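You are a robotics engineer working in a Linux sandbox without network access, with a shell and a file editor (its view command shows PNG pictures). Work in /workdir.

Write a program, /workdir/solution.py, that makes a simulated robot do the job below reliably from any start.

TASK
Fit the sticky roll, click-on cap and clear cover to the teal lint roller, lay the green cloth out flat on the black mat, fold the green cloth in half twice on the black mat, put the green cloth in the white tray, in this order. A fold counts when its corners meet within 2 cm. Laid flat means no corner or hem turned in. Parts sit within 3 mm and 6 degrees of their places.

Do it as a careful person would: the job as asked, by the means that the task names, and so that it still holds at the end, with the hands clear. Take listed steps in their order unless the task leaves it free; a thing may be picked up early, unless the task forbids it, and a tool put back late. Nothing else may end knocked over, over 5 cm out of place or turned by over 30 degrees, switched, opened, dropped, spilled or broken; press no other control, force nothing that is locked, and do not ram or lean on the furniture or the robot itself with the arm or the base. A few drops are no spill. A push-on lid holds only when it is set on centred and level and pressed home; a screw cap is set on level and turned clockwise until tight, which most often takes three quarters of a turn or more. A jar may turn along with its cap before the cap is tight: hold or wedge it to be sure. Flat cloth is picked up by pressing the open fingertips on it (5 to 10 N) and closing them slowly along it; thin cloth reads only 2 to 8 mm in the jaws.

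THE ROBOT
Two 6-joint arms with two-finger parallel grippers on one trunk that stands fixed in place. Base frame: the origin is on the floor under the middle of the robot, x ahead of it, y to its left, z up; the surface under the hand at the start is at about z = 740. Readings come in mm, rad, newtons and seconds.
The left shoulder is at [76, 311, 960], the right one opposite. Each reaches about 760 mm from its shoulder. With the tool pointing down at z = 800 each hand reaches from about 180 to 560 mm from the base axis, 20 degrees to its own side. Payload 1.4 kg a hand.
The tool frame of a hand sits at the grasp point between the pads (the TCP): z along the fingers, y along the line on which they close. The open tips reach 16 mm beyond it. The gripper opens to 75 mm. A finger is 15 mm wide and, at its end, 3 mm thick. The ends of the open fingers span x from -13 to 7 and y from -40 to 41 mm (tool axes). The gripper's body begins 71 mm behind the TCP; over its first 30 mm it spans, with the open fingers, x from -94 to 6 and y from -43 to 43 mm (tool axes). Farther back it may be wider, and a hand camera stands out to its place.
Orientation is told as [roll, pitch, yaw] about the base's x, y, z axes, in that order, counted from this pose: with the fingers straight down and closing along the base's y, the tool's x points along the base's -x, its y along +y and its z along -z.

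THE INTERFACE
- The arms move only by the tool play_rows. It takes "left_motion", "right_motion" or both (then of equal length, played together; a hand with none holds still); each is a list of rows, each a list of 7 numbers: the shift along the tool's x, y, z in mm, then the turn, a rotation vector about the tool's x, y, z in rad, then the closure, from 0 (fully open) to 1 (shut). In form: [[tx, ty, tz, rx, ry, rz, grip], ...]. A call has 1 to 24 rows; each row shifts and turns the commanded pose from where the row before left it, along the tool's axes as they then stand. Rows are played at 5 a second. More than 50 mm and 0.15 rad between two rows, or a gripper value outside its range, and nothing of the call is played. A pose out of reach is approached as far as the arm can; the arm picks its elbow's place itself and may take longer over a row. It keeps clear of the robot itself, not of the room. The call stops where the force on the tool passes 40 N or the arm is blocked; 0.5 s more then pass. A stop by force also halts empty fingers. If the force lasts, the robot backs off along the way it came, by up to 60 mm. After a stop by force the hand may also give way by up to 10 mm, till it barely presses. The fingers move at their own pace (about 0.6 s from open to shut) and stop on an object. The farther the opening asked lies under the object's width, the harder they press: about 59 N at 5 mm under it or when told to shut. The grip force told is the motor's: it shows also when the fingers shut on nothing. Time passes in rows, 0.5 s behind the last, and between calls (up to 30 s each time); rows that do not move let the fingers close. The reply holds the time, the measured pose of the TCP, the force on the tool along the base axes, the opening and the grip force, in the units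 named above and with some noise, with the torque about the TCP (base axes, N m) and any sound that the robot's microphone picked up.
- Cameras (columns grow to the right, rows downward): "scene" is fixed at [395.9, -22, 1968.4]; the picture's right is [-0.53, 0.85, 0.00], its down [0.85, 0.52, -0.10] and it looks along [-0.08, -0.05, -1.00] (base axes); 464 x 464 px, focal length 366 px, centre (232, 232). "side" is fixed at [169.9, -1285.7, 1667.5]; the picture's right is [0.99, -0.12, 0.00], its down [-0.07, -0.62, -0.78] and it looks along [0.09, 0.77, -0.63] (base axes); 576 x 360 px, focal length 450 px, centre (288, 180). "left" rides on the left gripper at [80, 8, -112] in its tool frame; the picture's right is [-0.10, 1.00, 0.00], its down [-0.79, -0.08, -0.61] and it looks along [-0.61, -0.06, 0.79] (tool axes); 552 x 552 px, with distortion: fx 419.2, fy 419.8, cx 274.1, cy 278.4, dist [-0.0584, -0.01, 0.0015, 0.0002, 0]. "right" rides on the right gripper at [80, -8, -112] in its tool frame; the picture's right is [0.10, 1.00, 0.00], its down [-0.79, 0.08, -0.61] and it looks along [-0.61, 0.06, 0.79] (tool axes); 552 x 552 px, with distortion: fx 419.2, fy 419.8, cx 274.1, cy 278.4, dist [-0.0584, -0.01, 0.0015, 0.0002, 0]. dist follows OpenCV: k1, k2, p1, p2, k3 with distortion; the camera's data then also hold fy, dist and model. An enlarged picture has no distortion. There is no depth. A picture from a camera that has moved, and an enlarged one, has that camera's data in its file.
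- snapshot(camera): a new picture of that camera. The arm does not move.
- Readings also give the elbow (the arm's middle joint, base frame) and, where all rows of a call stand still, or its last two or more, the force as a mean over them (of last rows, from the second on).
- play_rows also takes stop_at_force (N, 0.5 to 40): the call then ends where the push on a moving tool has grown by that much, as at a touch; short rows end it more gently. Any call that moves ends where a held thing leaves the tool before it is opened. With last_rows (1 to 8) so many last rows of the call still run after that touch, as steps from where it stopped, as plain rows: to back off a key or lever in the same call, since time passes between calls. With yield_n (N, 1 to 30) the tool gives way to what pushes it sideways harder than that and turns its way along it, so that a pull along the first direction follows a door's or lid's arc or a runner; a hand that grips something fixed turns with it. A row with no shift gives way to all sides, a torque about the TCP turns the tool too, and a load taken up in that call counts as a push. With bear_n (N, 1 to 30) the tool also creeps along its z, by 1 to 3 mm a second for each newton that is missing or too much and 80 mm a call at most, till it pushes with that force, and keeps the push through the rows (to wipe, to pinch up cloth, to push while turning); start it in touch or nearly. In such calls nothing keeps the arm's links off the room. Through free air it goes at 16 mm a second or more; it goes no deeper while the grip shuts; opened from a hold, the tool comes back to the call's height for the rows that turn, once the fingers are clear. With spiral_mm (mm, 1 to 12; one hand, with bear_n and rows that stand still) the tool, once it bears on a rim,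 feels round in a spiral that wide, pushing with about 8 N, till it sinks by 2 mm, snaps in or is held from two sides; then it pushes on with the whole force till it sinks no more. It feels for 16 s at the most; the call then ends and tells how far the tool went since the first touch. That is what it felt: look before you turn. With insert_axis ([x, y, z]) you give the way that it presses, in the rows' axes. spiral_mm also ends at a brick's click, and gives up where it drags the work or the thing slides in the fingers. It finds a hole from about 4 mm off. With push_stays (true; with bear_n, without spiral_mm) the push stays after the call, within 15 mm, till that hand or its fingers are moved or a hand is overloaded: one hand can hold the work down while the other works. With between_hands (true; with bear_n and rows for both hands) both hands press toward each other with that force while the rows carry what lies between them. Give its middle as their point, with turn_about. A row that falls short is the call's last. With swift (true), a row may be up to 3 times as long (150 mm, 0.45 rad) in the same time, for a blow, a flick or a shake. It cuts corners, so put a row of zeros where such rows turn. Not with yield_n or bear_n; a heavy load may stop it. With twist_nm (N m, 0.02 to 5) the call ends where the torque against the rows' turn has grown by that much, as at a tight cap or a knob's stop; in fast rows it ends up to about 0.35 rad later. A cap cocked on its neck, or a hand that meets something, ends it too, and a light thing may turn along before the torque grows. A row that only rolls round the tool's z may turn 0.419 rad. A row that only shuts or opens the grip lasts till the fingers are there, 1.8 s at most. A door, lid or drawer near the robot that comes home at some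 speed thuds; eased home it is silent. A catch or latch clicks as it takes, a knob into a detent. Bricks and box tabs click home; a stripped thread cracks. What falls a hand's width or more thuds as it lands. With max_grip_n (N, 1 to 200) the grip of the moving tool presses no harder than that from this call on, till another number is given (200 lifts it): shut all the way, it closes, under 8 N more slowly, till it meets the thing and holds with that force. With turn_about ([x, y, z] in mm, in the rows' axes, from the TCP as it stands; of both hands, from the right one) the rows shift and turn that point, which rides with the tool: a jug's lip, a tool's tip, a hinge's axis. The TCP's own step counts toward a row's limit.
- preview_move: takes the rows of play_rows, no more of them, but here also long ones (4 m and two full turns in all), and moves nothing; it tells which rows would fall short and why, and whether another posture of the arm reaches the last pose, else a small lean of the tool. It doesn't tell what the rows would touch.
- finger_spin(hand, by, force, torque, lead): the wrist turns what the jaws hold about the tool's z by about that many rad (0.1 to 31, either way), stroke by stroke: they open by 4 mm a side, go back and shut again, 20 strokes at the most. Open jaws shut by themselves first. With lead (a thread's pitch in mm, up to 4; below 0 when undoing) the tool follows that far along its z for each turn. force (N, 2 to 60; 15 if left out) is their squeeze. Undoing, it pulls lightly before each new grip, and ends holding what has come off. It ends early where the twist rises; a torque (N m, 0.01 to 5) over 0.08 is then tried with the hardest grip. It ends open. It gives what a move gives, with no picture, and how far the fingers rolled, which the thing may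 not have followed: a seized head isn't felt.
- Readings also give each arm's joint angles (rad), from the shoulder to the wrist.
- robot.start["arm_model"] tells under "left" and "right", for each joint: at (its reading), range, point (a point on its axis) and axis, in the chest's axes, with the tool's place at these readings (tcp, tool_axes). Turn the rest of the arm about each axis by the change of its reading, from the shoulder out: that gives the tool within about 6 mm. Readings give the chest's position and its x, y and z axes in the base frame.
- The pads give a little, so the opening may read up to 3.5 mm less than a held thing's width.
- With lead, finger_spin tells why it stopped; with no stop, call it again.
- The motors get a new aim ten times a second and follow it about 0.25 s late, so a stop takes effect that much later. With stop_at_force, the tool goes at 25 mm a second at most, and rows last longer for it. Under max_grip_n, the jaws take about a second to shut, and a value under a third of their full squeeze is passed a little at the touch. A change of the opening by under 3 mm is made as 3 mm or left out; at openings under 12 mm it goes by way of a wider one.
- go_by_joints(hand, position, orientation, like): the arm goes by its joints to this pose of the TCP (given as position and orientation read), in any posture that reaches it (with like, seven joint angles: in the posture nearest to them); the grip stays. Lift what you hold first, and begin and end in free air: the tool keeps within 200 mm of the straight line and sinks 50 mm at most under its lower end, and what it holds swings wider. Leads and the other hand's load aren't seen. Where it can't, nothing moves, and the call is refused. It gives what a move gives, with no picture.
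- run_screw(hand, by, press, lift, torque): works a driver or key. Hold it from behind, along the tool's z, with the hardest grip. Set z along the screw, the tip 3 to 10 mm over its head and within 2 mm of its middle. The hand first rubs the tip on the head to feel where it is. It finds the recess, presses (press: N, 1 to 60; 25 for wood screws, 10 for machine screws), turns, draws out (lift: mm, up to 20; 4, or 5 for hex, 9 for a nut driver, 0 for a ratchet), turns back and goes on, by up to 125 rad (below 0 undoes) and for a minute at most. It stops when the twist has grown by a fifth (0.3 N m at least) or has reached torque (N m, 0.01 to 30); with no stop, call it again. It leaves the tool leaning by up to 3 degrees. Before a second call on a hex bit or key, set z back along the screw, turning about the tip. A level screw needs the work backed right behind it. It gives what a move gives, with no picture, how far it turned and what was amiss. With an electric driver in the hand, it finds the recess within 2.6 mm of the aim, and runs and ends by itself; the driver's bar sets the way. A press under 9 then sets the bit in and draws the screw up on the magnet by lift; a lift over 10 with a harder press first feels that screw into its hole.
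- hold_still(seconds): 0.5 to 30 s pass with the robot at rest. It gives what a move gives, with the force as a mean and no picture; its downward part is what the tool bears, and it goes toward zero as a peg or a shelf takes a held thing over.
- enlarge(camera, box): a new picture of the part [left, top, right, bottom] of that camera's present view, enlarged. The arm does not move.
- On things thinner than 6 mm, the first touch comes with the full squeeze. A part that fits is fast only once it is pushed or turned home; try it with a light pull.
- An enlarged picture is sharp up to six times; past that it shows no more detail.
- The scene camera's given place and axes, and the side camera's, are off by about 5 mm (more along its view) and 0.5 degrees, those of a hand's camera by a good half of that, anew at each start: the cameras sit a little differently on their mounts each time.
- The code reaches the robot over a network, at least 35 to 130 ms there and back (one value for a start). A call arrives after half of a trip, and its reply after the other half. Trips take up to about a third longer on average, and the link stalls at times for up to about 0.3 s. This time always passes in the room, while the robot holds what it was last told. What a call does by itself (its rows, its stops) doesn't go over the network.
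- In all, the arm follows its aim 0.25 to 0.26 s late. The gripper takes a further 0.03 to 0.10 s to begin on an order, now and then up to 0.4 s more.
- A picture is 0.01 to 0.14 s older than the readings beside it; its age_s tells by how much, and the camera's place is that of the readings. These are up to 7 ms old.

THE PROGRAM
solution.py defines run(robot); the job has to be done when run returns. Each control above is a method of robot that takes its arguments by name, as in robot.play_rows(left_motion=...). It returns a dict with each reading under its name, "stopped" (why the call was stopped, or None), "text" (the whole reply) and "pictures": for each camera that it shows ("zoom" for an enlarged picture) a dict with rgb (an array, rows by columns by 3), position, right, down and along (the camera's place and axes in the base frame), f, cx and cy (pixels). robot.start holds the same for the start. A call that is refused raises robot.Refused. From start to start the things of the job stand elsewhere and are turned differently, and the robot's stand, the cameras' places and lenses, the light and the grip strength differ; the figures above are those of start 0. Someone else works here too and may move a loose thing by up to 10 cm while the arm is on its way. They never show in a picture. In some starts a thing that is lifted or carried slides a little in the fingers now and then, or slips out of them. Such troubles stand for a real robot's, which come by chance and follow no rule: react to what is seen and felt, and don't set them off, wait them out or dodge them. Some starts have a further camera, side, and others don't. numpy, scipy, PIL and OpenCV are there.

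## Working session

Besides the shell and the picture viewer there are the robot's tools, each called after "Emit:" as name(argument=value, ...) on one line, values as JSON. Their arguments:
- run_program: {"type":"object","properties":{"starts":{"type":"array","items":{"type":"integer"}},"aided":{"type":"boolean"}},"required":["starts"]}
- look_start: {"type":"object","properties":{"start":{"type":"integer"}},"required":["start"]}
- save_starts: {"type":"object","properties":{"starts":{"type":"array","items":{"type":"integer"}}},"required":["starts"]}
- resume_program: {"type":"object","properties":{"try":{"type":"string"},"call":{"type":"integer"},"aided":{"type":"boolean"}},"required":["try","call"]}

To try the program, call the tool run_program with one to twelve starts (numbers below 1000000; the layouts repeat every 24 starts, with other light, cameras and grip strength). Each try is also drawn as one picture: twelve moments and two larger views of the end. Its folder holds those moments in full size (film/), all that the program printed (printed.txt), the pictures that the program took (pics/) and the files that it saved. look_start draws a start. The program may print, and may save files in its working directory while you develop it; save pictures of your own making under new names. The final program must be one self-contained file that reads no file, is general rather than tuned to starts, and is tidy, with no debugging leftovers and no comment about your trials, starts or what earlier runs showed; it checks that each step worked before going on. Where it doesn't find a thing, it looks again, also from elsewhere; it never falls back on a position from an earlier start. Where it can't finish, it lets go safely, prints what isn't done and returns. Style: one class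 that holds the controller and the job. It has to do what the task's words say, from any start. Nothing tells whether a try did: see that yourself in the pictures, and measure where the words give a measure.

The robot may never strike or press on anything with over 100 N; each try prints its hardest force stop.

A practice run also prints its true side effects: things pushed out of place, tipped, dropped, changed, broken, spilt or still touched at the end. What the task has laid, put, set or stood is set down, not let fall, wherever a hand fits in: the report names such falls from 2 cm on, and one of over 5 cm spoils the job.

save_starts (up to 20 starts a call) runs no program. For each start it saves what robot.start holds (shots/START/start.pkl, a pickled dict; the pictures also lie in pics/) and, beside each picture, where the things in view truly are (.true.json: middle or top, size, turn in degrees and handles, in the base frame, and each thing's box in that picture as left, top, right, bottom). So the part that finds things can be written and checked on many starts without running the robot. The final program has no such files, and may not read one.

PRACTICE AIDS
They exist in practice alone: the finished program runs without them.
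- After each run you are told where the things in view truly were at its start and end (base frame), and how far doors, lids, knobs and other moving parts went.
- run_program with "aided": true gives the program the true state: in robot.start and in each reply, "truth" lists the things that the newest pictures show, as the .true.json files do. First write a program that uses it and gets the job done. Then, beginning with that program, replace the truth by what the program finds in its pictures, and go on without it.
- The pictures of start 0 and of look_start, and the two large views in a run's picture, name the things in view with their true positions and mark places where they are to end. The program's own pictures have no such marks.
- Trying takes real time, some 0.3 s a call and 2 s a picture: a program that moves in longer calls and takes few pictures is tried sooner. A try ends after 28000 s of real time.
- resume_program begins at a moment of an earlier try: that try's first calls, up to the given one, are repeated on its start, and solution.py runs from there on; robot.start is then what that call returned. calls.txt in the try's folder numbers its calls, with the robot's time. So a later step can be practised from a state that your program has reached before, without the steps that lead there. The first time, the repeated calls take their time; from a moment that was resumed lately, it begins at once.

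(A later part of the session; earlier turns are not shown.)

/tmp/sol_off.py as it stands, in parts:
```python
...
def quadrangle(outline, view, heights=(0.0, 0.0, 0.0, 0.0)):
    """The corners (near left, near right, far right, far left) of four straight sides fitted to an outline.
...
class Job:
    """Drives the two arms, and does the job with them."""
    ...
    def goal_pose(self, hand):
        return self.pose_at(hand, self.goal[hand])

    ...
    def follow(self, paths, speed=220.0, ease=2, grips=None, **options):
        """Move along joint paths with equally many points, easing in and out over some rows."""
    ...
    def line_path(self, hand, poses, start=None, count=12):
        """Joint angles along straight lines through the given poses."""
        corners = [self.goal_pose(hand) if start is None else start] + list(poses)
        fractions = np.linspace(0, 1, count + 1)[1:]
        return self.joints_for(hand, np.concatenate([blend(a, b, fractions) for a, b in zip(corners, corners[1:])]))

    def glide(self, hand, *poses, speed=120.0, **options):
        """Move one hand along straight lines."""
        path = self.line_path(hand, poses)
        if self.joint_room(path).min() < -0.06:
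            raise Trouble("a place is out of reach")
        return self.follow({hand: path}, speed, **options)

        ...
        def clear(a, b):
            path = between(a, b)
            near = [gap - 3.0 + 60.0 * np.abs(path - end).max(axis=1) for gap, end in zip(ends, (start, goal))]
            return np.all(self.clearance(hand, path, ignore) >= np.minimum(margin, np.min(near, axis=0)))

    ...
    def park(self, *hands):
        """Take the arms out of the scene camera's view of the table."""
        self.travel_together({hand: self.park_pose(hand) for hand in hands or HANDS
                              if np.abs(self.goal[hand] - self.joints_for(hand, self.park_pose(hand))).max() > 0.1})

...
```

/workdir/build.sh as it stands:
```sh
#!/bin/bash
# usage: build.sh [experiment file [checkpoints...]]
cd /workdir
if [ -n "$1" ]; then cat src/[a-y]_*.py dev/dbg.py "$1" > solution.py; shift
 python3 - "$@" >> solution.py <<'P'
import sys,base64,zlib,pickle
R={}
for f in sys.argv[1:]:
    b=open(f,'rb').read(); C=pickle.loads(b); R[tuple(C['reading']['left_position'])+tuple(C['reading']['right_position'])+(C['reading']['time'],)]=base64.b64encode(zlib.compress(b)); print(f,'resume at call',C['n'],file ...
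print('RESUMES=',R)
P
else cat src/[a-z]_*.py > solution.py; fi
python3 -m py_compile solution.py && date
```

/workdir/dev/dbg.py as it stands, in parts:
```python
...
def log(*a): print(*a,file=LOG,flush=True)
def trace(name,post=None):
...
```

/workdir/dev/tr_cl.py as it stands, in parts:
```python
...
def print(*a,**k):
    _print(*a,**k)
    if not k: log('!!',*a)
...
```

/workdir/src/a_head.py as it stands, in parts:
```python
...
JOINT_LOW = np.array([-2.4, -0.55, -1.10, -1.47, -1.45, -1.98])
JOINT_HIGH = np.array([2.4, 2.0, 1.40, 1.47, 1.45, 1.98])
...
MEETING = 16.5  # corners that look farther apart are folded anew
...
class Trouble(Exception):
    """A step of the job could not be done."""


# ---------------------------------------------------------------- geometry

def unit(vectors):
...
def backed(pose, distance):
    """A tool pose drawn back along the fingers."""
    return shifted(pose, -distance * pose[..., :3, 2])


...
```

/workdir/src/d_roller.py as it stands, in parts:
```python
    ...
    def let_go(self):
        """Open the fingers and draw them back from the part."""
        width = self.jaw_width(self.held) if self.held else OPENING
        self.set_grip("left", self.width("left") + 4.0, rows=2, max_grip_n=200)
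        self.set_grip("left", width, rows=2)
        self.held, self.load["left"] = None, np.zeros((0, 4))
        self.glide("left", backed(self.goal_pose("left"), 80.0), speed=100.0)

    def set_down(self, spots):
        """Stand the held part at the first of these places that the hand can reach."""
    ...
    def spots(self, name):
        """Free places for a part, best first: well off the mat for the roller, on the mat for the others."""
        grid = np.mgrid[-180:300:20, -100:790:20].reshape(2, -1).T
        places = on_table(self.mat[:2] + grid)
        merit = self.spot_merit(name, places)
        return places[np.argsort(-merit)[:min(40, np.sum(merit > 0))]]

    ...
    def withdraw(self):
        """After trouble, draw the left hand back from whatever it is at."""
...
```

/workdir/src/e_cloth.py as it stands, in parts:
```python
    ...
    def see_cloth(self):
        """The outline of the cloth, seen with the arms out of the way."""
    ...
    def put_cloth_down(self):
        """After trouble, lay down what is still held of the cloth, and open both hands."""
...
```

```bash
cd /workdir && cat src/e_cloth.py
```

```text
    # ------------------------------------------------------------ seeing cloth and tray

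    def table_views(self):
        """Pictures of the table: first from the scene camera, then from the hands at several places."""
        self.park()
        yield self.look("scene")
        for hand in HANDS:
            for x, y in ((420.0, 80.0), (420.0, 330.0), (350.0, 560.0)):
                if self.watch(hand, on_table([x, SIDE[hand] * y])):
                    yield self.look(hand)
            self.park(hand)

    def see_cloth(self):
        """The outline of the cloth, seen with the arms out of the way."""
        low, high = self.mat[:2] + TABLE_LOW, self.mat[:2] + TABLE_HIGH
        for view in self.table_views():
            outline = cloth_outline(view, low, high)
            if outline is not None:
                view = self.look(view["camera"], on_table(np.vstack([outline + shift for shift in 30.0 * SQUARE])))
                self.note_cloth(view)
                self.view, closer = view, cloth_outline(view, low, high)
                return outline if closer is None else closer
        raise Trouble("the cloth is not to be seen")

    def see_folded(self, heights, length):
        """The corners of the folded cloth, and how far apart its layers end at the near left and right one.

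        The cloth has to be about half its side deep, and as long as given.
        """
        outline = self.see_cloth()
        corners, stray = quadrangle(outline, self.view, heights)
        if stray > 14.0 or np.abs(side_lengths(corners) - [length, CLOTH_SIDE / 2 - 3.0] * 2).max() > 18.0:
            raise Trouble("the cloth is not neatly folded")
        ahead, leftward = cloth_axes(corners)
        return corners, [corner_spread(self.view, outline, corner, np.array([ahead, across]))
                         for corner, across in zip(corners, (-leftward, leftward))]

    def see_tray(self):
        """Find the tray within the right arm's reach, and keep clear of its rim."""
        for view in self.table_views():
            tray = find_tray(view, np.array([170.0, -900.0]), (760.0, 100.0), 4.0, 0.0)
            if tray is not None:
                view = self.look(view["camera"], around(tray, 150.0, 0.0, TRAY_RIM))
                closer = find_tray(view, tray[:2] - 130.0, tray[:2] + 130.0, 2.0, 0.7)
                self.tray = tray if closer is None else closer
                rim = resampled(np.vstack([SQUARE, SQUARE[0]]), 49) * TRAY_SIDE / 2 @ turn(2, self.tray[2])[:2, :2].T
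                self.obstacles["tray"] = [(*point, 3.0, TABLE + TRAY_RIM) for point in self.tray[:2] + rim]
                return
        raise Trouble("the tray is not to be seen")

    def farthest_cloth(self, hand, near, way):
        """The point of the cloth that lies farthest along a way, as a hand's camera sees it near a place."""
        outline = cloth_outline(self.look(hand), near - 110.0, near + 110.0, 1.0)
        return None if outline is None else outline[np.argmax(outline @ way - 0.2 * np.abs(cross(way, outline - near)))]

    # ------------------------------------------------------------ handling the cloth

    def least_tilt(self, hand, tip, yaws, wanted):
        """For each yaw the tilt nearest to a wanted one at which the fingertips get to a point."""
        tilts = deg(np.arange(-12, 46, 4))
        joints = self.joints_for(hand, tip_pose(tip, tool_pose(np.zeros(3), yaws[:, None], tilts)[..., :3, :3]))
        return tilts[(np.minimum(self.joint_room(joints), 0.1) - 0.01 * np.abs(tilts - wanted)).argmax(axis=1)]

    def carry_paths(self, hand, tips, yaws, tilts):
        """Joint angles that take the fingertips through points, leaning outward where the reach needs it."""
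        out = bearing(hand, tips)
        upright = turn(2, -out) @ tool_pose(np.zeros(3), yaws, tilts)[..., :3, :3]

        def joints(leans):
            return self.joints_for(hand, tip_pose(tips, turn(2, out) @ turn(1, -leans) @ upright))

        leans = deg(np.arange(0, 76, 5))
        needed = leans[np.minimum(self.joint_room(joints(leans[:, None, None])), 0.07).argmax(axis=0)]
        needed[:, 1:-1] = ndimage.uniform_filter1d(ndimage.maximum_filter1d(needed, 3), 3)[:, 1:-1]
        return joints(needed)

    def carry_options(self, hand, way, turns, opening):
        """Ways to pinch at the first station of a way and to carry along it, as (cost, joint path), best first.

        A station holds the place of the fingertips and how far the hand has got with its turn, from 0 to 1.
        `turns` lists the yaws at both ends that may be used, each pair with its cost.
        """
        way = resampled(way, FINE * (len(way) - 1) + 1)
        tips, progress = way[:, :3], way[:, 3]
        first, last, costs = np.tile(turns, (2, 1)).T
        wanted = np.repeat(deg([4, 24]), len(turns))[:, None]
        low, high = self.least_tilt(hand, tips[0], first, wanted), self.least_tilt(hand, tips[-1], last, wanted)
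        paths = self.carry_paths(hand, tips, first[:, None] + np.outer(last - first, progress),
                                 low[:, None] + np.outer(high - low, progress))
        level = np.abs(self.pose_at(hand, paths[:, 0])[:, 2, 1]) < 0.02
        smooth = np.abs(np.diff(paths, axis=1)).max(axis=(1, 2)) < 0.8
        usable = level & smooth & (self.joint_room(paths).min(axis=1) > 0.02)
        costs = costs + 0.4 * (np.abs(low) + np.abs(high)) + 3.0 * np.maximum(0.0, low - deg(24))
        paths, costs = paths[usable], costs[usable]
        gaps = self.clearance(hand, paths, ("table", "cloth", "arm"), opening).min(axis=1)
        costs = costs + np.maximum(0.0, 25.0 - gaps) / 30.0
        return [(costs[i], paths[i]) for i in np.argsort(costs) if gaps[i] > 8.0]

    def plan_carry(self, ways, turns, opening=PINCH):
        """The cost and the joint paths of the best way to carry with one hand or both, or None."""
        options = [self.carry_options(hand, ways[hand], turns[hand], opening)[:10] for hand in ways]
        for pair in sorted(itertools.product(*options), key=lambda pair: sum(cost for cost, _ in pair)):
            paths = {hand: path for hand, (_, path) in zip(ways, pair)}
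            if len(paths) == 1 or self.arms_apart("left", paths["left"][::2], paths["right"][::2], opening).min() > 22.0:
                return sum(cost for cost, _ in pair), paths
        return None

    @staticmethod
    def edge_turns(hand, before, after, flip):
        """Yaws for holding an edge that turns from `before` to `after` (0 is along y), and their costs.

        The fingers best close across the edge, and must do so if the cloth is flipped over about it.
        """
        across = -SIDE[hand] * np.pi / 2
        slants = SIDE[hand] * deg(np.array([0, 8, 15, 25, 45, -15, -30] + ([] if flip else [60, 75, 90, 105, 120])))
        endings = [(-1.0, 1.5), (-0.5, 2.2)] if flip else [(1.0, 0.5)]
        return np.vstack([np.column_stack([before + across + slants, after + across + share * slants, cost * np.abs(slants)])
                          for share, cost in endings])

    def held_point(self, hand, path, inward):
        """The point of the cloth that a pinch brings to the fingertips: that under the inner finger."""
        pose = self.pose_at(hand, path[0])
        return fingertips(pose)[:2] + PINCH / 2 * pose[:2, 1] * np.sign(pose[:2, 1] @ inward)

    def nudged(self, hand, path, shifts):
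        """A joint path shifted over the table, as far as the arm reaches."""
        moved = self.joints_for(hand, shifted(self.pose_at(hand, path), np.insert(shifts, 2, 0.0, axis=-1)))
        return np.where(self.joint_room(moved)[:, None] > -0.05, moved, path)

    def set_grips(self, hands, widths, **options):
        self.play({hand: [self.aim[hand]] * len(widths) for hand in hands},
                  {hand: 1.0 - np.asarray(widths) / OPENING for hand in hands}, **options)

    def touch_down(self, poses, force):
        """Bring the fingertips down at these poses, and press with them."""
        self.travel_together({hand: shifted(pose, 45.0 * UP) for hand, pose in poses.items()}, 20.0)
        if self.follow({hand: self.line_path(hand, [shifted(pose, 12.0 * UP)]) for hand, pose in poses.items()}, 100.0):
            raise Trouble("a hand met something on its way to the cloth")
        misses = {hand: (pose - self.pose(hand))[:3, 3] * [1, 1, 0] for hand, pose in poses.items()}
        self.follow({hand: self.line_path(hand, [shifted(pose, 0.7 * misses[hand])]) for hand, pose in poses.items()}, 60.0)
        self.press(poses, force)

    def press(self, hands, force):
        pushes = -force * np.outer([0.5, 1.0], UP)
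        self.play({hand: self.motor_aims(hand, np.tile(self.goal[hand], (2, 1)), pushes) for hand in hands})

    def pinch(self, paths, opening=PINCH, slope=(0.0, 0.0)):
        """Press the open fingertips on the cloth where the paths begin, and close them slowly.

        The fingertips go down by `slope` in x and y, so that one reaches the table beside a pile of layers.
        """
        lean = Rotation.from_rotvec(np.cross(UP, np.append(slope, 0.0))).as_matrix()
        poses = {hand: self.pose_at(hand, path[0]) for hand, path in paths.items()}
        self.set_grips(paths, [opening], max_grip_n=200)
        self.touch_down({hand: tip_pose(fingertips(pose), lean @ pose[:3, :3]) for hand, pose in poses.items()}, PINCH_FORCE)
        self.set_grips(paths, [0.0], max_grip_n=50)
        if not all(self.holds_cloth(hand) for hand in paths):
            raise Trouble("the fingers missed the cloth")

    def holds_cloth(self, hand):
        return self.grip[hand] > 0.99 and self.width(hand) > 1.0

    def carry(self, paths, first, last, speed):
        """Carry the cloth from one station of the paths to another."""
        stopped = self.follow({hand: path[FINE * first + 1:FINE * last + 1] for hand, path in paths.items()}, speed, 4)
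        if stopped or not all(self.holds_cloth(hand) for hand in paths):
            raise Trouble("the cloth could not be carried: %s" % (stopped or "it slipped out of the fingers"))

    def lift_off(self, hands):
        paths = {hand: self.line_path(hand, [shifted(self.goal_pose(hand), 55.0 * UP)]) for hand in hands}
        self.follow({hand: np.clip(path, JOINT_LOW, JOINT_HIGH) for hand, path in paths.items()}, 100.0)

    def release(self, hands, opening=PINCH):
        """Open the fingers slowly and lift them off the cloth."""
        self.set_grips(hands, [15.0, opening])
        self.lift_off(hands)

    def smooth_out(self, hands, outward, flap, pile):
        """Let go of an edge that lies on a pile so high, and stroke the flap that was held down and outward."""
        self.set_grips(hands, [15.0, PINCH])
        paths = {}
        for hand in hands:
            pose = self.goal_pose(hand)
            way = unit(pose[:3, 1] * [1, 1, 0]) * np.sign(pose[:2, 1] @ outward)
            start = on_table(fingertips(pose)) + PINCH / 2 * way + pile * UP
            stations = [start + flap * (ahead * way + height * UP) for ahead, height in STROKE]
            paths[hand] = np.clip(self.line_path(hand, tip_pose(np.array(stations), pose[:3, :3])), JOINT_LOW, JOINT_HIGH)
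        self.follow(paths, 80.0)
        self.press(hands, PAT_FORCE)
        self.lift_off(hands)

    def pat(self, hand, point, yaw):
        """Press the cloth flat at a point."""
        tilt = self.least_tilt(hand, on_table(point), np.array([yaw]), 0.0)[0]
        self.set_grips([hand], [15.0], max_grip_n=200)
        self.touch_down({hand: tip_pose(on_table(point) + 6.0 * UP, tool_pose(np.zeros(3), yaw, tilt)[:3, :3])}, PAT_FORCE)
        self.lift_off([hand])

    def put_cloth_down(self):
        """After trouble, lay down what is still held of the cloth, and open both hands."""
        shut = sorted((hand for hand in HANDS if self.grip[hand] > 0.99), key=self.holds_cloth)
        for hand in shut:
            if hand == shut[-1] and self.holds_cloth(hand) and self.pose(hand)[2, 3] > TABLE + 60.0:
                self.park(OTHER[hand])
                place = np.array([self.mat[0] - 60.0, self.mat[1] + 40.0, TABLE + 30.0])
                self.travel(hand, tool_pose(place, bearing(hand, place), deg(30)), ignore=("cloth",), speed=150.0)
            self.release([hand])

    # ------------------------------------------------------------ spreading the cloth

    def plan_drag(self, hand, point, middle):
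        """A way to lift the cloth by one point, and to draw it out across the mat."""
        x, y = max(self.mat[0] - 70.0, 400.0), max(self.mat[1] - 170.0, -250.0)
        places = [[*point, 2], [*point, 30], [*middle, 160], [*middle, 410],
                  [x, y, 410], [x, y + 110, 330], [x, y + 400, 25], [x, y + 420, 5]]
        way = np.column_stack([places + TABLE * UP, [0, 0, 0.2, 0.5, 1, 1, 1, 1]])
        slants = deg(np.arange(-90, 91, 15))
        turns = np.column_stack([bearing(hand, point) + slants, bearing(hand, places[-1]) + slants, np.abs(slants)])
        return self.plan_carry({hand: way}, {hand: turns})

    def draw_out(self, outline, anywhere):
        """Lift the cloth by an outlying corner, or by any point well inside it, and draw it out across the mat."""
        middle, tips = outline.mean(axis=0), sharp_points(outline, deg(30))
        merits = np.linalg.norm(outline[tips] - middle, axis=1) * (1.0 + 0.5 * squareness(outline)[tips])
        merits *= self.random.uniform(0.9, 1.0, len(tips)) * [self.novelty(outline[tip]) for tip in tips]
        corners = [inside(outline, tip, 26.0) for tip in tips[np.argsort(-merits)]]
        inner = [(middle + outline[index]) / 2 for index in self.random.integers(len(outline), size=12)]
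        for point in inner + corners if anywhere else corners + inner:
            plans = [plan for plan in (self.plan_drag(hand, point, middle) for hand in HANDS) if plan]
            if plans:
                paths = min(plans, key=lambda plan: plan[0])[1]
                self.tried = [point]
                self.pinch(paths)
                self.carry(paths, 0, 4, 220.0)
                self.carry(paths, 4, 7, 180.0)
                self.tried = [fingertips(self.pose(hand))[:2] for hand in paths]
                return self.release(paths)
        raise Trouble("the cloth is out of reach")

    def novelty(self, point):
        """Less than 1 for a point at which the cloth was held last."""
        return 0.7 if any(np.linalg.norm(point - tried) < 60.0 for tried in self.tried) else 1.0

    def plan_lay(self, left, right, flip):
        """A way to hang the cloth from two points of an edge, and to lay it out on the mat toward the robot."""
        swing = wrapped(np.pi / 2 - direction(left - right))
        if abs(swing) > deg(125):
            return None
        x, y = max(self.mat[0] - MAT_SIZE[0] / 2 + 36.0, 278.0), np.clip(0.0, self.mat[1] - 72.0, self.mat[1] + 72.0)
        middle = (left + right) / 2
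        way = np.array([[*middle, 2, 0], [*middle, 30, 0], [*(middle + [480.0, y]) / 2, 335, 0.6]]
                       + [[x + ahead, y, height, 1] for ahead, height in LAYING]) + [0, 0, TABLE, 0]
        angles = np.pi / 2 + swing * (way[:, 3] - 1.0)
        halves = np.linalg.norm(left - right) / 2 * np.column_stack([np.cos(angles), np.sin(angles), np.zeros((len(way), 2))])
        plan = self.plan_carry({hand: way + SIDE[hand] * halves for hand in HANDS},
                               {hand: self.edge_turns(hand, -swing, 0.0, flip) for hand in HANDS})
        return plan and (plan[0] + 0.3 * abs(swing), plan[1])

    def lay_out(self, outline):
        """Hang the cloth from the likeliest stretch of its hem and lay it out; returns whether there is one."""
        grips = [(merit * self.random.uniform(0.85, 1.0) * np.sqrt(self.novelty(first) * self.novelty(second)), first, second)
                 for merit, first, second in edge_grips(outline) if merit > 0.2]
        choices = []
        for merit, first, second in sorted(grips, key=lambda grip: -grip[0])[:14]:
            plans = [self.plan_lay(first, second, False), self.plan_lay(second, first, True)]
            choices += [(merit * np.exp(-0.1 * plan[0]), plan[1], first, second) for plan in plans if plan]
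        if not choices:
            return False
        _, paths, *self.tried = max(choices, key=lambda choice: choice[0])
        inward = (self.tried[1] - self.tried[0])[::-1] * [-1, 1]
        tips = {hand: fingertips(self.pose_at(hand, path))[:, :2] for hand, path in paths.items()}
        for hand in HANDS:
            toward = unit(tips[OTHER[hand]] - tips[hand])
            gathered = (self.held_point(hand, paths[hand], inward) - tips[hand][0]) @ toward[0]
            paths[hand][1:] = self.nudged(hand, paths[hand][1:], gathered * toward[1:])
        self.pinch(paths)
        self.carry(paths, 0, 3, 190.0)
        self.carry(paths, 3, 9, 70.0)
        self.carry(paths, 9, 11, 150.0)
        self.tried = [fingertips(self.pose(hand))[:2] for hand in paths]
        self.smooth_out(paths, [-1.0, 0.0], 22.0, 3.0)
        return True

    def on_mat(self, points):
        return np.all(np.abs((points - self.mat[:2]) @ turn(2, self.mat[2])[:2, :2]) < MAT_SIZE / 2 + 3.0)

    def spread(self):
        """Lay the cloth out flat on the mat, where it can be folded. Returns its corners."""
        most_open, in_vain = 0.0, 0
        for _ in range(30):
            try:
                outline = self.see_cloth()
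                corners, stray = quadrangle(outline, self.view)
                flat = stray < 9.5 and np.abs(side_lengths(corners) - CLOTH_SIDE).max() < 10.0
                if flat and self.on_mat(corners) and self.plan_first_fold(corners):
                    return corners
                share = area(outline) / CLOTH_SIDE ** 2
                in_vain = 0 if flat or share > most_open + 0.04 else in_vain + 1
                most_open = max(most_open, share)
                if share < 0.3 or in_vain > 2 or not self.lay_out(outline):
                    most_open = 0.0
                    self.draw_out(outline, stray < 15.0 and share < 0.6)
            except Trouble as trouble:
                print("Trouble:", trouble)
                self.put_cloth_down()
        raise Trouble("the cloth could not be laid flat")

    # ------------------------------------------------------------ folding the cloth

    def plan_first_fold(self, corners):
        """Joint paths that bring the far corners of the flat cloth onto the near ones, or None."""
        ahead, leftward = cloth_axes(corners)
        turns = {hand: self.edge_turns(hand, direction(ahead), direction(ahead), True)[:4] * [1, 1, 4] for hand in HANDS}
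        for inset in (INSET, INSET + 6.0):
            plan = self.plan_carry({hand: fold_arc(corners[far] - inset * ahead - INSET * SIDE[hand] * leftward,
                                                   corners[near] + (inset + 12.0) * ahead - INSET * SIDE[hand] * leftward, 1.0, 10.0)
                                    for hand, near, far in (("left", 0, 3), ("right", 1, 2))}, turns)
            if plan:
                return plan[1]
        return None

    def land(self, paths, targets):
        """Carry the cloth down the last stretch of a fold, so that the fingertips end at these places."""
        shares = np.clip((np.arange(5 * FINE + 1) - 4 * FINE) / (FINE / 2), 0.0, 1.0)
        shifts = {hand: targets[hand] - fingertips(self.pose_at(hand, path[-1]))[:2] for hand, path in paths.items()}
        self.carry({hand: self.nudged(hand, path, np.outer(shares, shifts[hand])) for hand, path in paths.items()}, 4, 5, 100.0)
        for hand in paths:
            self.settle(hand, shifted(self.pose(hand), np.append(targets[hand] - fingertips(self.pose(hand))[:2], 0.0)), 2.0)

    def first_fold(self, corners):
        """Fold the far half of the cloth onto the near one with both hands. Returns the new corners."""
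        paths, axes = self.plan_first_fold(corners), cloth_axes(corners)
        held = np.array([axes @ (self.held_point(hand, paths[hand], -axes[0]) - corners[far]) for hand, far in zip(HANDS, (3, 2))])
        self.pinch(paths)
        tips = np.array([fingertips(self.pose(hand))[:2] for hand in HANDS])
        self.carry(paths, 0, 4, 120.0)
        lower = [self.farthest_cloth(hand, corner, SIDE[hand] * axes[1] - axes[0]) for hand, corner in zip(HANDS, corners)]
        if any(corner is None for corner in lower) or abs(np.linalg.norm(lower[0] - lower[1]) - CLOTH_SIDE) > 20.0:
            raise Trouble("the lower half of the cloth does not lie flat")
        leftward = unit(lower[0] - lower[1])
        ahead = leftward[::-1] * [1, -1]
        flaps = (CLOTH_SIDE - (tips - lower) @ ahead - held[:, 0]) / 2 - CREASE
        sideways = held[:, 1].mean() - STAGGER + np.array([1, -1]) * (np.linalg.norm(tips[0] - tips[1]) / 2 + 2.0)
        self.land(paths, dict(zip(HANDS, np.mean(lower, axis=0) + np.outer(flaps, ahead) + np.outer(sideways, leftward))))
        self.smooth_out(paths, -ahead, flaps.mean(), 6.0)
        corners, gaps = self.see_folded((3.0, 5.0, 12.0, 5.0), CLOTH_SIDE + 4.0)
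        self.tried = corners[2:]
        log('   gaps', gaps, 'over', (lower - corners[:2]) @ ahead)  # DEBUG
        if max(*gaps, *(lower - corners[:2]) @ ahead) > MEETING:
            raise Trouble("the corners do not meet after the first fold")
        return corners

    def second_fold(self, corners):
        """Fold the left half of the cloth onto the right one. Returns the new corners."""
        ahead, leftward = cloth_axes(corners)
        start, end = (corners[near] + 0.45 * (corners[far] - corners[near]) for near, far in ((0, 3), (1, 2)))
        way, yaw = fold_arc(start - WIDE_INSET * leftward, end + SPRING * leftward, 1.1, 16.0), direction(ahead)
        plan = self.plan_carry({"right": way}, {"right": np.array([[yaw, yaw, 0.0]])}, WIDE_PINCH)
        if plan is None:
            raise Trouble("the folded cloth is out of reach")
        self.pinch(plan[1], WIDE_PINCH, 0.045 * leftward)
        self.carry(plan[1], 0, 4, 120.0)
        edge = self.farthest_cloth("right", end, -leftward)
        if edge is None:
            raise Trouble("the lower half of the cloth is not to be seen")
        shift = (edge - end) @ leftward * leftward
        self.land(plan[1], {"right": end + shift + SPRING * leftward})
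        self.smooth_out(plan[1], -leftward, SPRING - 8.0, 12.0)
        self.pat("right", corners[1] + shift + 20.0 * (ahead + leftward), yaw + deg(50))
        corners, gaps = self.see_folded((4.0, 5.0, 16.0, 16.0), CLOTH_SIDE / 2)
        log('   gaps', gaps, 'over', (edge - corners[1:3].mean(axis=0)) @ leftward)  # DEBUG
        if max(gaps[1], (edge - corners[1:3].mean(axis=0)) @ leftward) > MEETING:
            raise Trouble("the corners do not meet after the second fold")
        return corners

    def stow(self, corners):
        """Take the folded cloth where its four corners lie, and lay it into the tray.

        Both fingertips stand on the mat beside the corners, so that they sweep up every layer.
        """
        self.see_tray()
        depth, inward = 29.0, unit(np.sum(cloth_axes(corners), axis=0))
        diagonal = np.linalg.norm(corners[3] - corners[1])
        start, hanging, yaw = corners[1] + depth * inward, diagonal - depth, self.tray[2] + np.pi / 4
        back = np.array([np.cos(yaw), np.sin(yaw)])
        end = self.tray[:2] - (diagonal / 2 - depth + 2.0) * back
        way = np.array([[*start, 2, 0], [*start, 25, 0], [*(start + 0.5 * hanging * inward), 0.6 * hanging, 0],
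                        [*(start + 0.7 * hanging * inward), hanging + 50, 0], [*(end + 0.95 * hanging * back), hanging + 50, 1],
                        [*(end + 0.9 * hanging * back), hanging + 5, 1], [*(end + 0.6 * hanging * back), 0.75 * hanging, 1],
                        [*(end + 15.0 * back), 40, 1], [*end, TRAY_FLOOR + 10.0, 1]]) + [0, 0, TABLE, 0]
        plan = self.plan_carry({"right": way}, {"right": np.array([[direction(inward), yaw, 0.0]])})
        if plan is None:
            raise Trouble("the tray is out of reach")
        self.pinch(plan[1], OPENING)
        self.carry(plan[1], 0, 4, 150.0)
        self.carry(plan[1], 4, 8, 120.0)
        self.release(plan[1], 60.0)
        self.pat("right", end - 5.0 * back, yaw)
        self.see_tray()
        corners, gaps = self.see_folded((10.0, 10.0, 18.0, 18.0), CLOTH_SIDE / 2)
        log('   gaps', gaps)  # DEBUG
        if gaps[1] > MEETING + 3.0:
            raise Trouble("the corners have come apart in the tray")
        if np.abs((corners - self.tray[:2]) @ turn(2, self.tray[2])[:2, :2]).max() > TRAY_SIDE / 2:
            raise Trouble("the cloth is not all in the tray")

    def tidy_cloth(self):
        """Spread the cloth, fold it twice and stow it; begin anew if a step goes wrong."""
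        for _ in range(10):
            corners = self.spread()
            try:
                return self.stow(self.second_fold(self.first_fold(corners)))
            except Trouble as trouble:
                print("Trouble:", trouble)
                self.put_cloth_down()
        raise Trouble("the cloth could not be folded and stowed")
```

```bash
cd /workdir && cat src/b_shape.py; cat dev/dbg.py dev/e1.py dev/tr_asm.py dev/tr_cl.py
```

```text
# ---------------------------------------------------------------- the cloth's outline

def cloth_outline(view, low, high, step=1.5):
    """The outline of the cloth on the table, counterclockwise with a point each mm, or None."""
    plan = plan_image(view, low, high, TABLE + 2.0, step)
    core = tinted(plan, view["cast"], "cloth")
    if core.sum() * step ** 2 < 2000.0:
        return None
    balanced = cv2.GaussianBlur(plan.astype(np.float32), (0, 0), 0.7) / np.exp(np.insert(view["cast"], 1, 0.0))
    green = balanced[..., 1] - balanced[..., [0, 2]].max(axis=2)
    patch = blobs(ndimage.binary_dilation(core, iterations=3) & (green > 0.4 * np.median(green[core])), 1)[0]
    contour = cv2.findContours(patch.astype(np.uint8), cv2.RETR_EXTERNAL, cv2.CHAIN_APPROX_NONE)[0][0][:, 0, ::-1]
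    points = ndimage.gaussian_filter1d(low + step * contour, 1.5, axis=0, mode="wrap")
    points = np.vstack([points, points[0]])[::1 if area(points) > 0 else -1]
    way = np.append(0.0, np.cumsum(np.linalg.norm(np.diff(points, axis=0), axis=1)))
    return np.column_stack([np.interp(np.arange(way[-1]), way, column) for column in points.T])


def cross(a, b):
    return a[..., 0] * b[..., 1] - a[..., 1] * b[..., 0]


def area(outline):
    return cross(outline, np.roll(outline, -1, axis=0)).sum() / 2


def direction(vectors):
    return np.arctan2(vectors[..., 1], vectors[..., 0])


def wrapped(angles):
    return (angles + np.pi) % (2 * np.pi) - np.pi


def bends(outline, near, far):
    """By how much the outline turns left at each point, judged by the stretches before and after it."""
    before = np.roll(outline, near, axis=0) - np.roll(outline, far, axis=0)
    after = np.roll(outline, -far, axis=0) - np.roll(outline, -near, axis=0)
    return wrapped(direction(after) - direction(before))


def sharp_points(outline, least):
    """Indices of the points at which the outline turns left sharply, by at least so much."""
    bend = bends(outline, 0, 12)
    return np.flatnonzero((bend == ndimage.maximum_filter1d(bend, 25, mode="wrap")) & (bend > least))


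def straight_run(outline, index, sense):
    """How far the outline goes on from a corner, forward (1) or backward (-1), till it bends off."""
    points = outline[(index + sense * np.arange(430)) % len(outline)]
    headings = direction(points[12:] - points[:-12])
    for length in range(20, 400):
        if (abs(wrapped(headings[length] - headings[length - 14])) > deg(25)
                or abs(wrapped(headings[length] - direction(points[40] - points[4]))) > deg(35)):
            return length + 4
    return 400


def squareness(outline):
    """How much each point of the outline looks like a corner of the cloth lying flat, from 0 to 1."""
    close, wide = bends(outline, 3, 15) - deg(88), bends(outline, 4, 45) - deg(90)
    return np.exp(-(close / deg(25)) ** 2 - (wide / deg(30)) ** 2)


def inside(outline, index, depth):
    """The point that lies so far inside the outline at a corner or on an edge."""
    before, here, after = outline[(index + np.array([-35, 0, 35])) % len(outline)]
    tangents = unit([here - before, after - here])
    normals = tangents[:, ::-1] * [-1, 1]
    return here + depth * normals.sum(axis=0) / max(1.0 + normals[0] @ normals[1], 0.6)


def edge_grips(outline):
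    """Pairs of points on straight stretches that begin at a square corner, as (merit, first, second).

    The points go counterclockwise. Two corners that lie a side of the cloth apart have a merit over 1.
    """
    square, sharp, grips = squareness(outline), sharp_points(outline, deg(45)), []
    for first, second in itertools.permutations(sharp, 2):
        chord = np.linalg.norm(outline[second] - outline[first])
        if abs(chord - CLOTH_SIDE) < 22.0 and (second - first) % len(outline) < 1.06 * chord:
            merit = 2.0 * np.sqrt(square[first] * square[second]) * np.exp(-((chord - CLOTH_SIDE) / 25.0) ** 2)
            grips.append((merit, inside(outline, first, INSET), inside(outline, second, INSET)))
    for corner, sense in itertools.product(sharp, (1, -1)):
        straight = straight_run(outline, corner, sense)
        for run in np.unique(np.minimum(straight, [215, 280])) if straight > 135 else ():
            points = [inside(outline, corner, INSET), inside(outline, corner + sense * (run - 36), INSET)]
            grips.append((square[corner] * run / 320, *points[::sense]))
    return grips


def parallax(view, points, height):
    """The way from where points appear on the table to where they are, if they lie so high over it."""
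    eye = view["pose"][:3, 3]
    return (eye[:2] - points) * height / (eye[2] - TABLE)


def quadrangle(outline, view, heights=(0.0, 0.0, 0.0, 0.0)):
    """The corners (near left, near right, far right, far left) of four straight sides fitted to an outline.

    `heights` tells how high over the table the near, right, far and left side are seen.
    Also returns by how much the outline strays from the sides or misses a corner.
    """
    box = cv2.boxPoints(cv2.minAreaRect(outline.astype(np.float32))).astype(float)
    box = box[np.argsort((direction(box - box.mean(axis=0)) - np.pi / 2) % (2 * np.pi))]
    ends = [np.argmax(outline @ (corner - box.mean(axis=0))) for corner in box]
    middles, normals, lowered, stray = [], [], [], 0.0
    for start, end, height in zip(ends, np.roll(ends, -1), heights):
        side = outline[(start + np.arange((end - start) % len(outline) + 1)) % len(outline)]
        side = side + parallax(view, side, height)
        inner = side[len(side) // 20:len(side) - len(side) // 20]
        middles.append(inner.mean(axis=0))
        normals.append(np.linalg.eigh((inner - middles[-1]).T @ (inner - middles[-1]))[1][:, 0])
        stray = max(stray, np.abs((inner - middles[-1]) @ normals[-1]).max())
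        lowered.append(side)
    offsets, lowered = np.sum(np.multiply(middles, normals), axis=1), np.vstack(lowered)
    corners = np.array([np.linalg.lstsq([normals[i - 1], normals[i]], offsets[[i - 1, i]], rcond=None)[0] for i in range(4)])
    return corners, max(stray, np.linalg.norm(lowered[:, None] - corners, axis=2).min(axis=0).max())


def side_lengths(corners):
    return np.linalg.norm(np.roll(corners, -1, axis=0) - corners, axis=1)


def cloth_axes(corners):
    """The ways ahead and to the left along the sides of a quadrangle."""
    return unit([corners[2] + corners[3] - corners[0] - corners[1], corners[0] + corners[3] - corners[1] - corners[2]])


def find_tray(view, low, high, step, shine):
    """Place and turn (x, y, yaw) of the tray, or None: a square of edges along a thin bright rim.

    `shine` is the weight of the rim, which shows well only in an enlarged picture.
    """
    plan = plan_image(view, low, high, TABLE + TRAY_RIM, step)
    field, grey = edge_field(plan, 1.5), np.log(plan.astype(np.float32).mean(axis=2) + 12.0)
    bright = np.tanh((cv2.GaussianBlur(grey, (0, 0), 1.0 / step) - cv2.medianBlur(grey, 5)) / 0.04)
    grid, best = np.moveaxis(np.mgrid[-144:145:step, -144:145:step], 0, -1), (0.45 - 0.35 * shine, None)
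    for yaw in deg(np.arange(-44, 46, 2)):
        scores = []
        for facing in yaw + np.arange(4) * np.pi / 2:
            across, along = np.moveaxis(grid @ turn(2, facing)[:2, :2], -1, 0)
            rim = np.exp(-((across - TRAY_SIDE / 2) / (1.25 * step)) ** 2) * (np.abs(along) < 0.42 * TRAY_SIDE)
            signs = shine * bright + (1.0 - shine) * field @ [-np.cos(2 * facing), np.sin(2 * facing)]
            scores.append(cv2.filter2D(np.float32(signs), -1, np.float32(rim / rim.sum()), borderType=cv2.BORDER_CONSTANT))
        score = (np.mean(scores, axis=0) + np.min(scores, axis=0)) / 2
        if score.max() > best[0]:
            best = score.max(), np.append(low + step * np.array(np.unravel_index(score.argmax(), score.shape)), yaw)
    return best[1]


def fold_arc(start, end, rise, last_height):
    """The way of the fingertips that turn a half of the cloth over from one point to another."""
    shares = np.array([0.0, 0.0, 0.3, 0.55, 0.85, 1.0])
    heights = np.array([0.0, 0.0, 0.33, 0.38, 0.2, 0.0]) * rise * np.linalg.norm(end - start)
    heights += TABLE + np.array([2.0, 20.0, 2.0, 2.0, 2.0, last_height])
    return np.column_stack([start + np.outer(shares, end - start), heights, shares])


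def tip_pose(tips, rotation):
    """The tool with the middle between its fingertips at a point."""
    return make_pose(tips - rotation @ [1.5, 0.0, TIP], rotation)


def fingertips(pose):
    return transform(pose, [[1.5, 0.0, TIP]])[..., 0, :]


def hem_depth(view, outline, corner, along, inward):
    """How far inward of a corner the top layer ends: its hem is the innermost sharp line, or else the outline."""
    lengths, depths, slopes = np.arange(12.0, 42.0), np.arange(-14.0, 70.0, 0.5), np.linspace(-0.45, 0.45, 19)
    local = (outline - corner) @ np.array([along, inward]).T
    border = np.array([local[np.abs(local[:, 0] - length) < 1.0, 1].min(initial=40.0) for length in lengths])
    across = np.maximum(depths[:, None] + slopes[:, None, None] * (lengths - lengths[0]), border + 3.5)
    points = corner + lengths[:, None] * along + across[..., None] * inward
    profiles = sample(brightness(view, 0.0), project(view, np.insert(points, 2, TABLE + 2.0, axis=-1)), 0.0).mean(axis=2)
    fine, broad = (ndimage.gaussian_filter1d(profiles, width, order=1) for width in (1.3, 5.0))
    lines = np.abs(fine - broad).max(axis=0)
    peaks = (lines == ndimage.maximum_filter1d(lines, 13)) & (lines > 3.0 * np.median(lines[depths > 20.0]))
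    return (depths[peaks][-1] if peaks.any() else border[0]) + parallax(view, corner, 5.0) @ inward


def corner_spread(view, outline, corner, ways):
    """How far apart the layers' corners lie at a corner of the folded cloth, whose sides run these two ways."""
    near = outline[np.argsort(np.linalg.norm(outline - corner, axis=1))[:90]]
    steps = near[np.argmin(near @ (ways + 0.45 * ways[::-1]).T, axis=0)]
    top = corner + sum(hem_depth(view, outline, corner, along, inward) * inward for along, inward in (ways, ways[::-1]))
    return max(np.linalg.norm(a - b) for a, b in itertools.combinations([*steps, top], 2))


# ---- development only
import pickle, time, traceback
np.set_printoptions(precision=1, suppress=True, linewidth=200)
class Spy:
    def __init__(s, robot): s.r=robot; s.start=robot.start; s.Refused=robot.Refused; s.n=0; s.truth=robot.start.get('truth'); s.T={t['name']:t for t in s.truth or []}
    def __getattr__(s, name):
        def call(**k):
            s.n+=1
            try: r=getattr(s.r,name)(**k)
            except s.Refused as e: log(f'  #{s.n} {name} REFUSED',e); raise
            for t in r.get('truth') or []: s.T[t['name']]=t
            odd=[l for l in r['text'].split('\n') if not l.startswith(('stops so far','left_','right_','chest','time','taken','left joints allow','right joints allow')) and 'f, cx and cy' not in l]
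            if odd: log(f'  #{s.n} {name} t={r.get("time")}:',' | '.join(odd)[:330])
            return r
        return call
def dump(name,x): pickle.dump(x,open(name+'.pkl','wb'))
def slim(v): return {k:x for k,x in v.items()}
def state(j): return {k:v for k,v in j.__dict__.items() if k not in ('robot','reading','lens','view')}
def true_obstacles(j):
    T=j.robot.T; o={}
    for n,r,top in [('teal lint roller',34,925),('sticky roll',24,840),('clear cover',28,860),('click-on cap',21,753),('green cloth',120,810)]:
        if n in T: o[n]=[(*T[n]['centre'][:2],r,top)]
    return o
def checkpoint(j,tag,**extra):
    lens={k:dict(v,rgb=v['rgb'].shape) for k,v in j.lens.items()}
    dump('ck_'+tag,dict(state=state(j),lens=lens,n=j.robot.n,T=j.robot.T,extra=extra,reading={k:v for k,v in j.reading.items() if k!='pictures'})); tag.startswith("see") or log("checkpoint",tag,"at call",j.robot.n)
def restore(robot):
    import base64,zlib
    r=robot.start; key=min(RESUMES,key=lambda k: np.abs(np.subtract(k,[*r['left_position'],*r['right_position'],r['time']])).sum() if 'left_position' in r else abs(k[-1]-r['time'])); C=pickle.loads(zlib.decompress(base64.b64decode(RESUMES[key]))); j=Job.__new__(Job); j.__dict__.update(C['state']); j.robot=Spy(robot); j.robot.n=C['n']; j.robot.T={**C['T'],**j.robot.T}; j.reading=C['reading']
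    j.lens={k:dict(v,rgb=np.zeros(v['rgb'],np.uint8)) for k,v in C['lens'].items()}; j.extra=C['extra']; j.stack=[]; [j.__dict__.setdefault(k,v) for k,v in dict(tray=None,view=None,tried=[]).items()]; return j
def begin(robot):
    if RESUMES: return restore(robot)
    j=Job(Spy(robot)); j.prepare(); checkpoint(j,'cal'); return j
def mine(j,p):
    m=np.array(j.robot.T['black mat']['top']); return (np.array(p)-m)@turn(2,j.mat[2]).T+[j.mat[0],j.mat[1],740]
NAMES={'roller':'teal lint roller','roll':'sticky roll','cap':'click-on cap','cover':'clear cover','cloth':'green cloth'}
VIEWS=[]; T0=time.time(); LOG=open('log.txt','w')
def log(*a): print(*a,file=LOG,flush=True)
def trace(name,post=None):
    f=getattr(Job,name)
    def g(self,*a,**k):
        self.stack=getattr(self,'stack',[])+[name]
        try: r=f(self,*a,**k)
        finally: self.stack=self.stack[:-1]
        if post: post(self,r,*a,**k)
        return r
    setattr(Job,name,g)
def keep(j,v,*a):
    if 'calibrate' in j.stack: return
    v['tag']=f"{j.robot.n} {'/'.join(j.stack[-2:])}"; VIEWS.append(dict(v,truth=dict(j.robot.T),held=j.held,hold=j.hold,fitted=list(j.fitted),places=dict(j.places),width=j.width('left')))
def say(j,*a): log(f"#{j.robot.n} t={j.reading['time']:.0f} r={time.time()-T0:.0f}",*a)
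trace('look',keep); trace('calibrate')
def guarded(f):
    def run(robot):
        j=None
        try: j=begin(robot); f(j)
        except Exception: traceback.print_exc(limit=-3); log(traceback.format_exc())
        if j: dump('data',dict(state=state(j),v=VIEWS))
    return run
@guarded
def run(j):
    j.assemble(); checkpoint(j,'asm'); j.tidy_cloth(); j.park()
def terr(j,n,p):
    t=j.robot.T.get(NAMES[n]); return '' if t is None else np.array(p[:2])-mine(j,t['centre'])[:2]
def holdinfo(H): return f"hold u,y,v {H[:3,3]} tilt {np.degrees(np.arctan2(H[0,2],-H[2,2])):.1f} roll {np.degrees(H[2,1]):.1f}"
trace('measure',lambda j,r,v,n,*a,**k: say(j,'measure',v['camera'],n,r[0],round(r[1],2),terr(j,n,r[0])) if v['camera']!='scene' or r[1]<.6 else 0)
trace('survey',lambda j,r: say(j,'survey missing',r,{k:p.round() for k,p in j.places.items()}))
trace('take',lambda j,r,n,*a: say(j,'took',n,j.width('left'),holdinfo(j.hold)))
trace('inspect_held',lambda j,r,*a: say(j,'inspect',holdinfo(j.hold)))
trace('step',lambda j,r,*a: log('     ',j.held_pose()[:3,3]-j.places['roller'],j.force('left')) if 'lower_on' in j.stack else 0)
trace('push_down',lambda j,r,h,f: say(j,' push',f[-1],j.held_pose()[:3,3]-j.places['roller'],j.force('left'),j.width('left')) if j.held else 0)
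trace('lower_on',lambda j,r,*a: say(j,'lower_on',r)); trace('sight'); trace('set_down',lambda j,r,*a: say(j,'set down'))
trace('height_on_roller',lambda j,r,n: say(j,'height',n,r,j.robot.T.get(NAMES[n]),j.robot.T.get(NAMES['roller'],{}).get('centre')))
trace('withdraw',lambda j,r: say(j,'withdraw'))
trace('fit',lambda j,r,n: checkpoint(j,n))
def tipof(j,h): return fingertips(j.pose(h))
def ori(j,h): P=j.pose(h); return np.degrees([direction(-P[:3,0]),np.arccos(-P[2,2])]).round().astype(int).tolist()
def ii(x): return np.round(x).astype(int).tolist()
def cl(j):
    t=j.robot.T.get('green cloth')
    return '' if t is None or 'black mat' not in j.robot.T else f"{ii(mine(j,t['own_corners']))} open {t['lies_open']} top {t['top_z']:.0f}"
def side(j,tag,p,half=60):
    if 'side' not in j.lens: return
    L=j.lens['side']; u=project(dict(pose=camera_pose(L),f=L['f'],centre=np.array([L['cx'],L['cy']])),np.array(p,float))
    u=np.clip(u,[half*1.6,half],[576-half*1.6,360-half]); r=j.robot.enlarge(camera='side',box=[int(u[0]-half*1.6),int(u[1]-half),int(u[0]+half*1.6),int(u[1]+half)]); VIEWS.append(dict(camera='side',rgb=r['pictures']['zoom']['rgb'],tag=f'{j.robot.n} {tag}'))
def save_data(j): dump('data',dict(state=state(j),v=VIEWS))
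def seen(j,o):
    VIEWS.pop(-2); c,m=quadrangle(o,j.view); say(j,f'SEE A={area(o)/1e3:.1f} sides {ii(side_lengths(c))} stray {m:.1f}',cl(j)); save_data(j)
    checkpoint(j,'see%d'%j.robot.n)
def pinched(j,r,p,*a,**k):
    say(j,' pinch',j.stack[-1:],[(h[0],j.width(h),ii(tipof(j,h)),ori(j,h)) for h in p],cl(j))
    [v for v in VIEWS if v['camera']=='scene'][-1].setdefault('marks',[]).extend(fingertips(j.pose_at(h,q[0])) for h,q in p.items())
trace('see_cloth',seen); trace('pinch',pinched)
trace('carry',lambda j,r,p,a,b,s: say(j,'  carry',b,[(j.width(h),ii(tipof(j,h))) for h in p],cl(j)) if 'spread' not in j.stack or b in (7,11) else 0)
trace('farthest_cloth',lambda j,r,h,*a: say(j,'  farthest',h,r))
trace('release',lambda j,r,*a: say(j,' released',cl(j)))
trace('see_tray',lambda j,r: say(j,'tray',j.tray[:2]-j.mat[:2],np.degrees(j.tray[2])))
trace('land',lambda j,r,p,t: say(j,' targets',{h:ii(x) for h,x in t.items()}))
trace('put_cloth_down',lambda j,r: say(j,'PUT DOWN'))
for n in ('draw_out','lay_out'): trace(n)
trace('spread',lambda j,r: (say(j,'FLAT',ii(r)),checkpoint(j,'flat',c=r)))
trace('first_fold',lambda j,r,*a: (say(j,'FOLD1',ii(side_lengths(r))),checkpoint(j,'f1',c=r)))
trace('second_fold',lambda j,r,*a: (say(j,'FOLD2',ii(side_lengths(r))),checkpoint(j,'f2',c=r)))
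trace('stow',lambda j,r,*a: say(j,'STOWED'))
_print=print
def print(*a,**k):
    _print(*a,**k)
    if not k: log('!!',*a)
def glimpse(j,tag):
    j.robot.enlarge(camera='scene',box=[0,0,464,464]); say(j,'   '+tag,cl(j))
trace('set_grips',lambda j,r,*a,**k: say(j,'   opened',cl(j)) if j.stack[-1:]==['smooth_out'] else 0)
trace('smooth_out',lambda j,r,*a: say(j,' smoothed',cl(j))); trace('pat',lambda j,r,*a: say(j,' patted',cl(j)))
```

```bash
cd /workdir && python3 - <<'P'
import re
p='src/e_cloth.py'; s=open(p).read()
s=''.join(l for l in s.splitlines(True) if '# DEBUG' not in l)
s=s.replace('corners, gaps = self.see_folded','corners, spreads = self.see_folded').replace('max(*gaps, *(lower','max(*spreads, *(lower').replace('max(gaps[1], (edge','max(spreads[1], (edge').replace('if gaps[1] > MEETING','if spreads[1] > MEETING')
s=s.replace('''            try:
                outline = self.see_cloth()
                corners, stray = quadrangle(outline, self.view)
                flat''','''            try:
                self.put_cloth_down()
                outline = self.see_cloth()
                corners, stray = quadrangle(outline, self.view)
                flat''')
s=s.replace('''            except Trouble as trouble:
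                print("Trouble:", trouble)
                self.put_cloth_down()
''','''            except SETBACKS as setback:
                print("Trying again:", setback)
''')
s=s.replace('"""After trouble, lay down what is still held of the cloth, and open both hands."""','"""Lay down what is still held of the cloth, and open both hands."""')
open(p,'w').write(s)
p='src/a_head.py'; s=open(p).read()
s=s.replace('''    """A step of the job could not be done."""
''','''    """A step of the job could not be done."""


SETBACKS = (Trouble, ValueError, IndexError, cv2.error)  # the others come of pictures that make no sense
''')
open(p,'w').write(s)
p='src/d_roller.py'; s=open(p).read()
s=s.replace('''            except Trouble as trouble:
                print("Trouble:", trouble)
                self.withdraw()''','''            except SETBACKS as setback:
                print("Trying again:", setback)
                self.withdraw()''')
s=s.replace('''        self.glide("left", backed(self.goal_pose("left"), 80.0), speed=100.0)
''','''        path = self.line_path("left", [backed(self.goal_pose("left"), 80.0)])
        self.follow({"left": np.clip(path, JOINT_LOW, JOINT_HIGH)}, 100.0)
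''')
open(p,'w').write(s)
P
cat > src/z_run.py <<'P'

    # ------------------------------------------------------------ the whole job

    def come_to_rest(self):
        """Set down whatever is still held, and take the hands clear."""
        self.withdraw()
        if self.held:
            self.set_down(self.spots(self.held))
        self.put_cloth_down()
        self.park()

    def work(self):
        """Do the steps in their order; stop at one that can't be done, and tell what is left."""
        steps = [(self.prepare, "finding the way about the table"),
                 (self.assemble, "fitting roll, cap and cover to the lint roller"),
                 (self.tidy_cloth, "laying the cloth flat, folding it twice and putting it in the tray")]
        try:
            while steps:
                steps[0][0]()
                steps.pop(0)
        except SETBACKS + (self.robot.Refused,) as setback:
            print("Giving up:", setback)
        try:
            self.come_to_rest()
        except SETBACKS as setback:
            print("The hands could not be taken clear:", setback)
        print("Not done: " + "; ".join(name for _, name in steps) if steps else "The job is done.")


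def run(robot):
    Job(robot).work()
P
cat >> dev/tr_cl.py <<'P'
trace('see_folded',lambda j,r,*a: log('   gaps',np.array(r[1])))
P
sed -i "s/^trace('put_cloth_down'.*$//" dev/tr_cl.py
./build.sh && ls runs/019_start2 && cat runs/019_start2/printed.txt | head -30; sed -n 55,75p runs/019_start2/calls.txt | cut -c1-300
```

```text
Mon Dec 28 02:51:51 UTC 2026
calls.txt
ck_cal.pkl
data.pkl
film
film.png
log.txt
pics
printed.txt
solution.py
Trouble: the left arm was stopped on its way: stopped in row 15 (left hand): the held thing left the tool; the commanded pose is now the measured one
Trouble: the roller slipped out of the fingers
Trouble: the roller is not to be seen
Trouble: the roller is not to be seen
Trouble: the roller is not to be seen
Trouble: the roller is not to be seen
Trouble: the roller is not to be seen
Trouble: the roller is not to be seen
Trouble: the roller is not to be seen
Trouble: the roller is not to be seen
Trouble: the roller is not to be seen
Trouble: the roller is not to be seen
Trouble: the roller is not to be seen
Trouble: the roller is not to be seen
Trouble: the roller is not to be seen
Trouble: the roller is not to be seen
Traceback (most recent call last):
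  File "solution.py", line 1365, in run
    try: j=begin(robot); f(j)
                         ~^^^
  File "solution.py", line 1383, in run
    def run(j): j.assemble(); j.park()
                ~~~~~~~~~~^^
  File "solution.py", line 1283, in assemble
    raise Trouble("the lint roller could not be put together")
<run_path>.Trouble: the lint roller could not be put together
55 103.8 s enlarge
56 106.7 s play_rows
57 106.7 s enlarge
58 110.0 s play_rows
59 113.2 s play_rows
60 119.5 s enlarge
61 123.4 s play_rows
62 127.2 s play_rows
63 127.3 s enlarge
64 129.6 s play_rows
65 132.2 s play_rows
66 133.3 s play_rows
67 134.7 s play_rows
68 144.8 s play_rows
69 145.6 s go_by_joints
70 148.4 s play_rows
71 148.5 s enlarge
72 150.4 s enlarge
73 153.4 s play_rows
74 153.4 s enlarge
75 156.3 s play_rows
```

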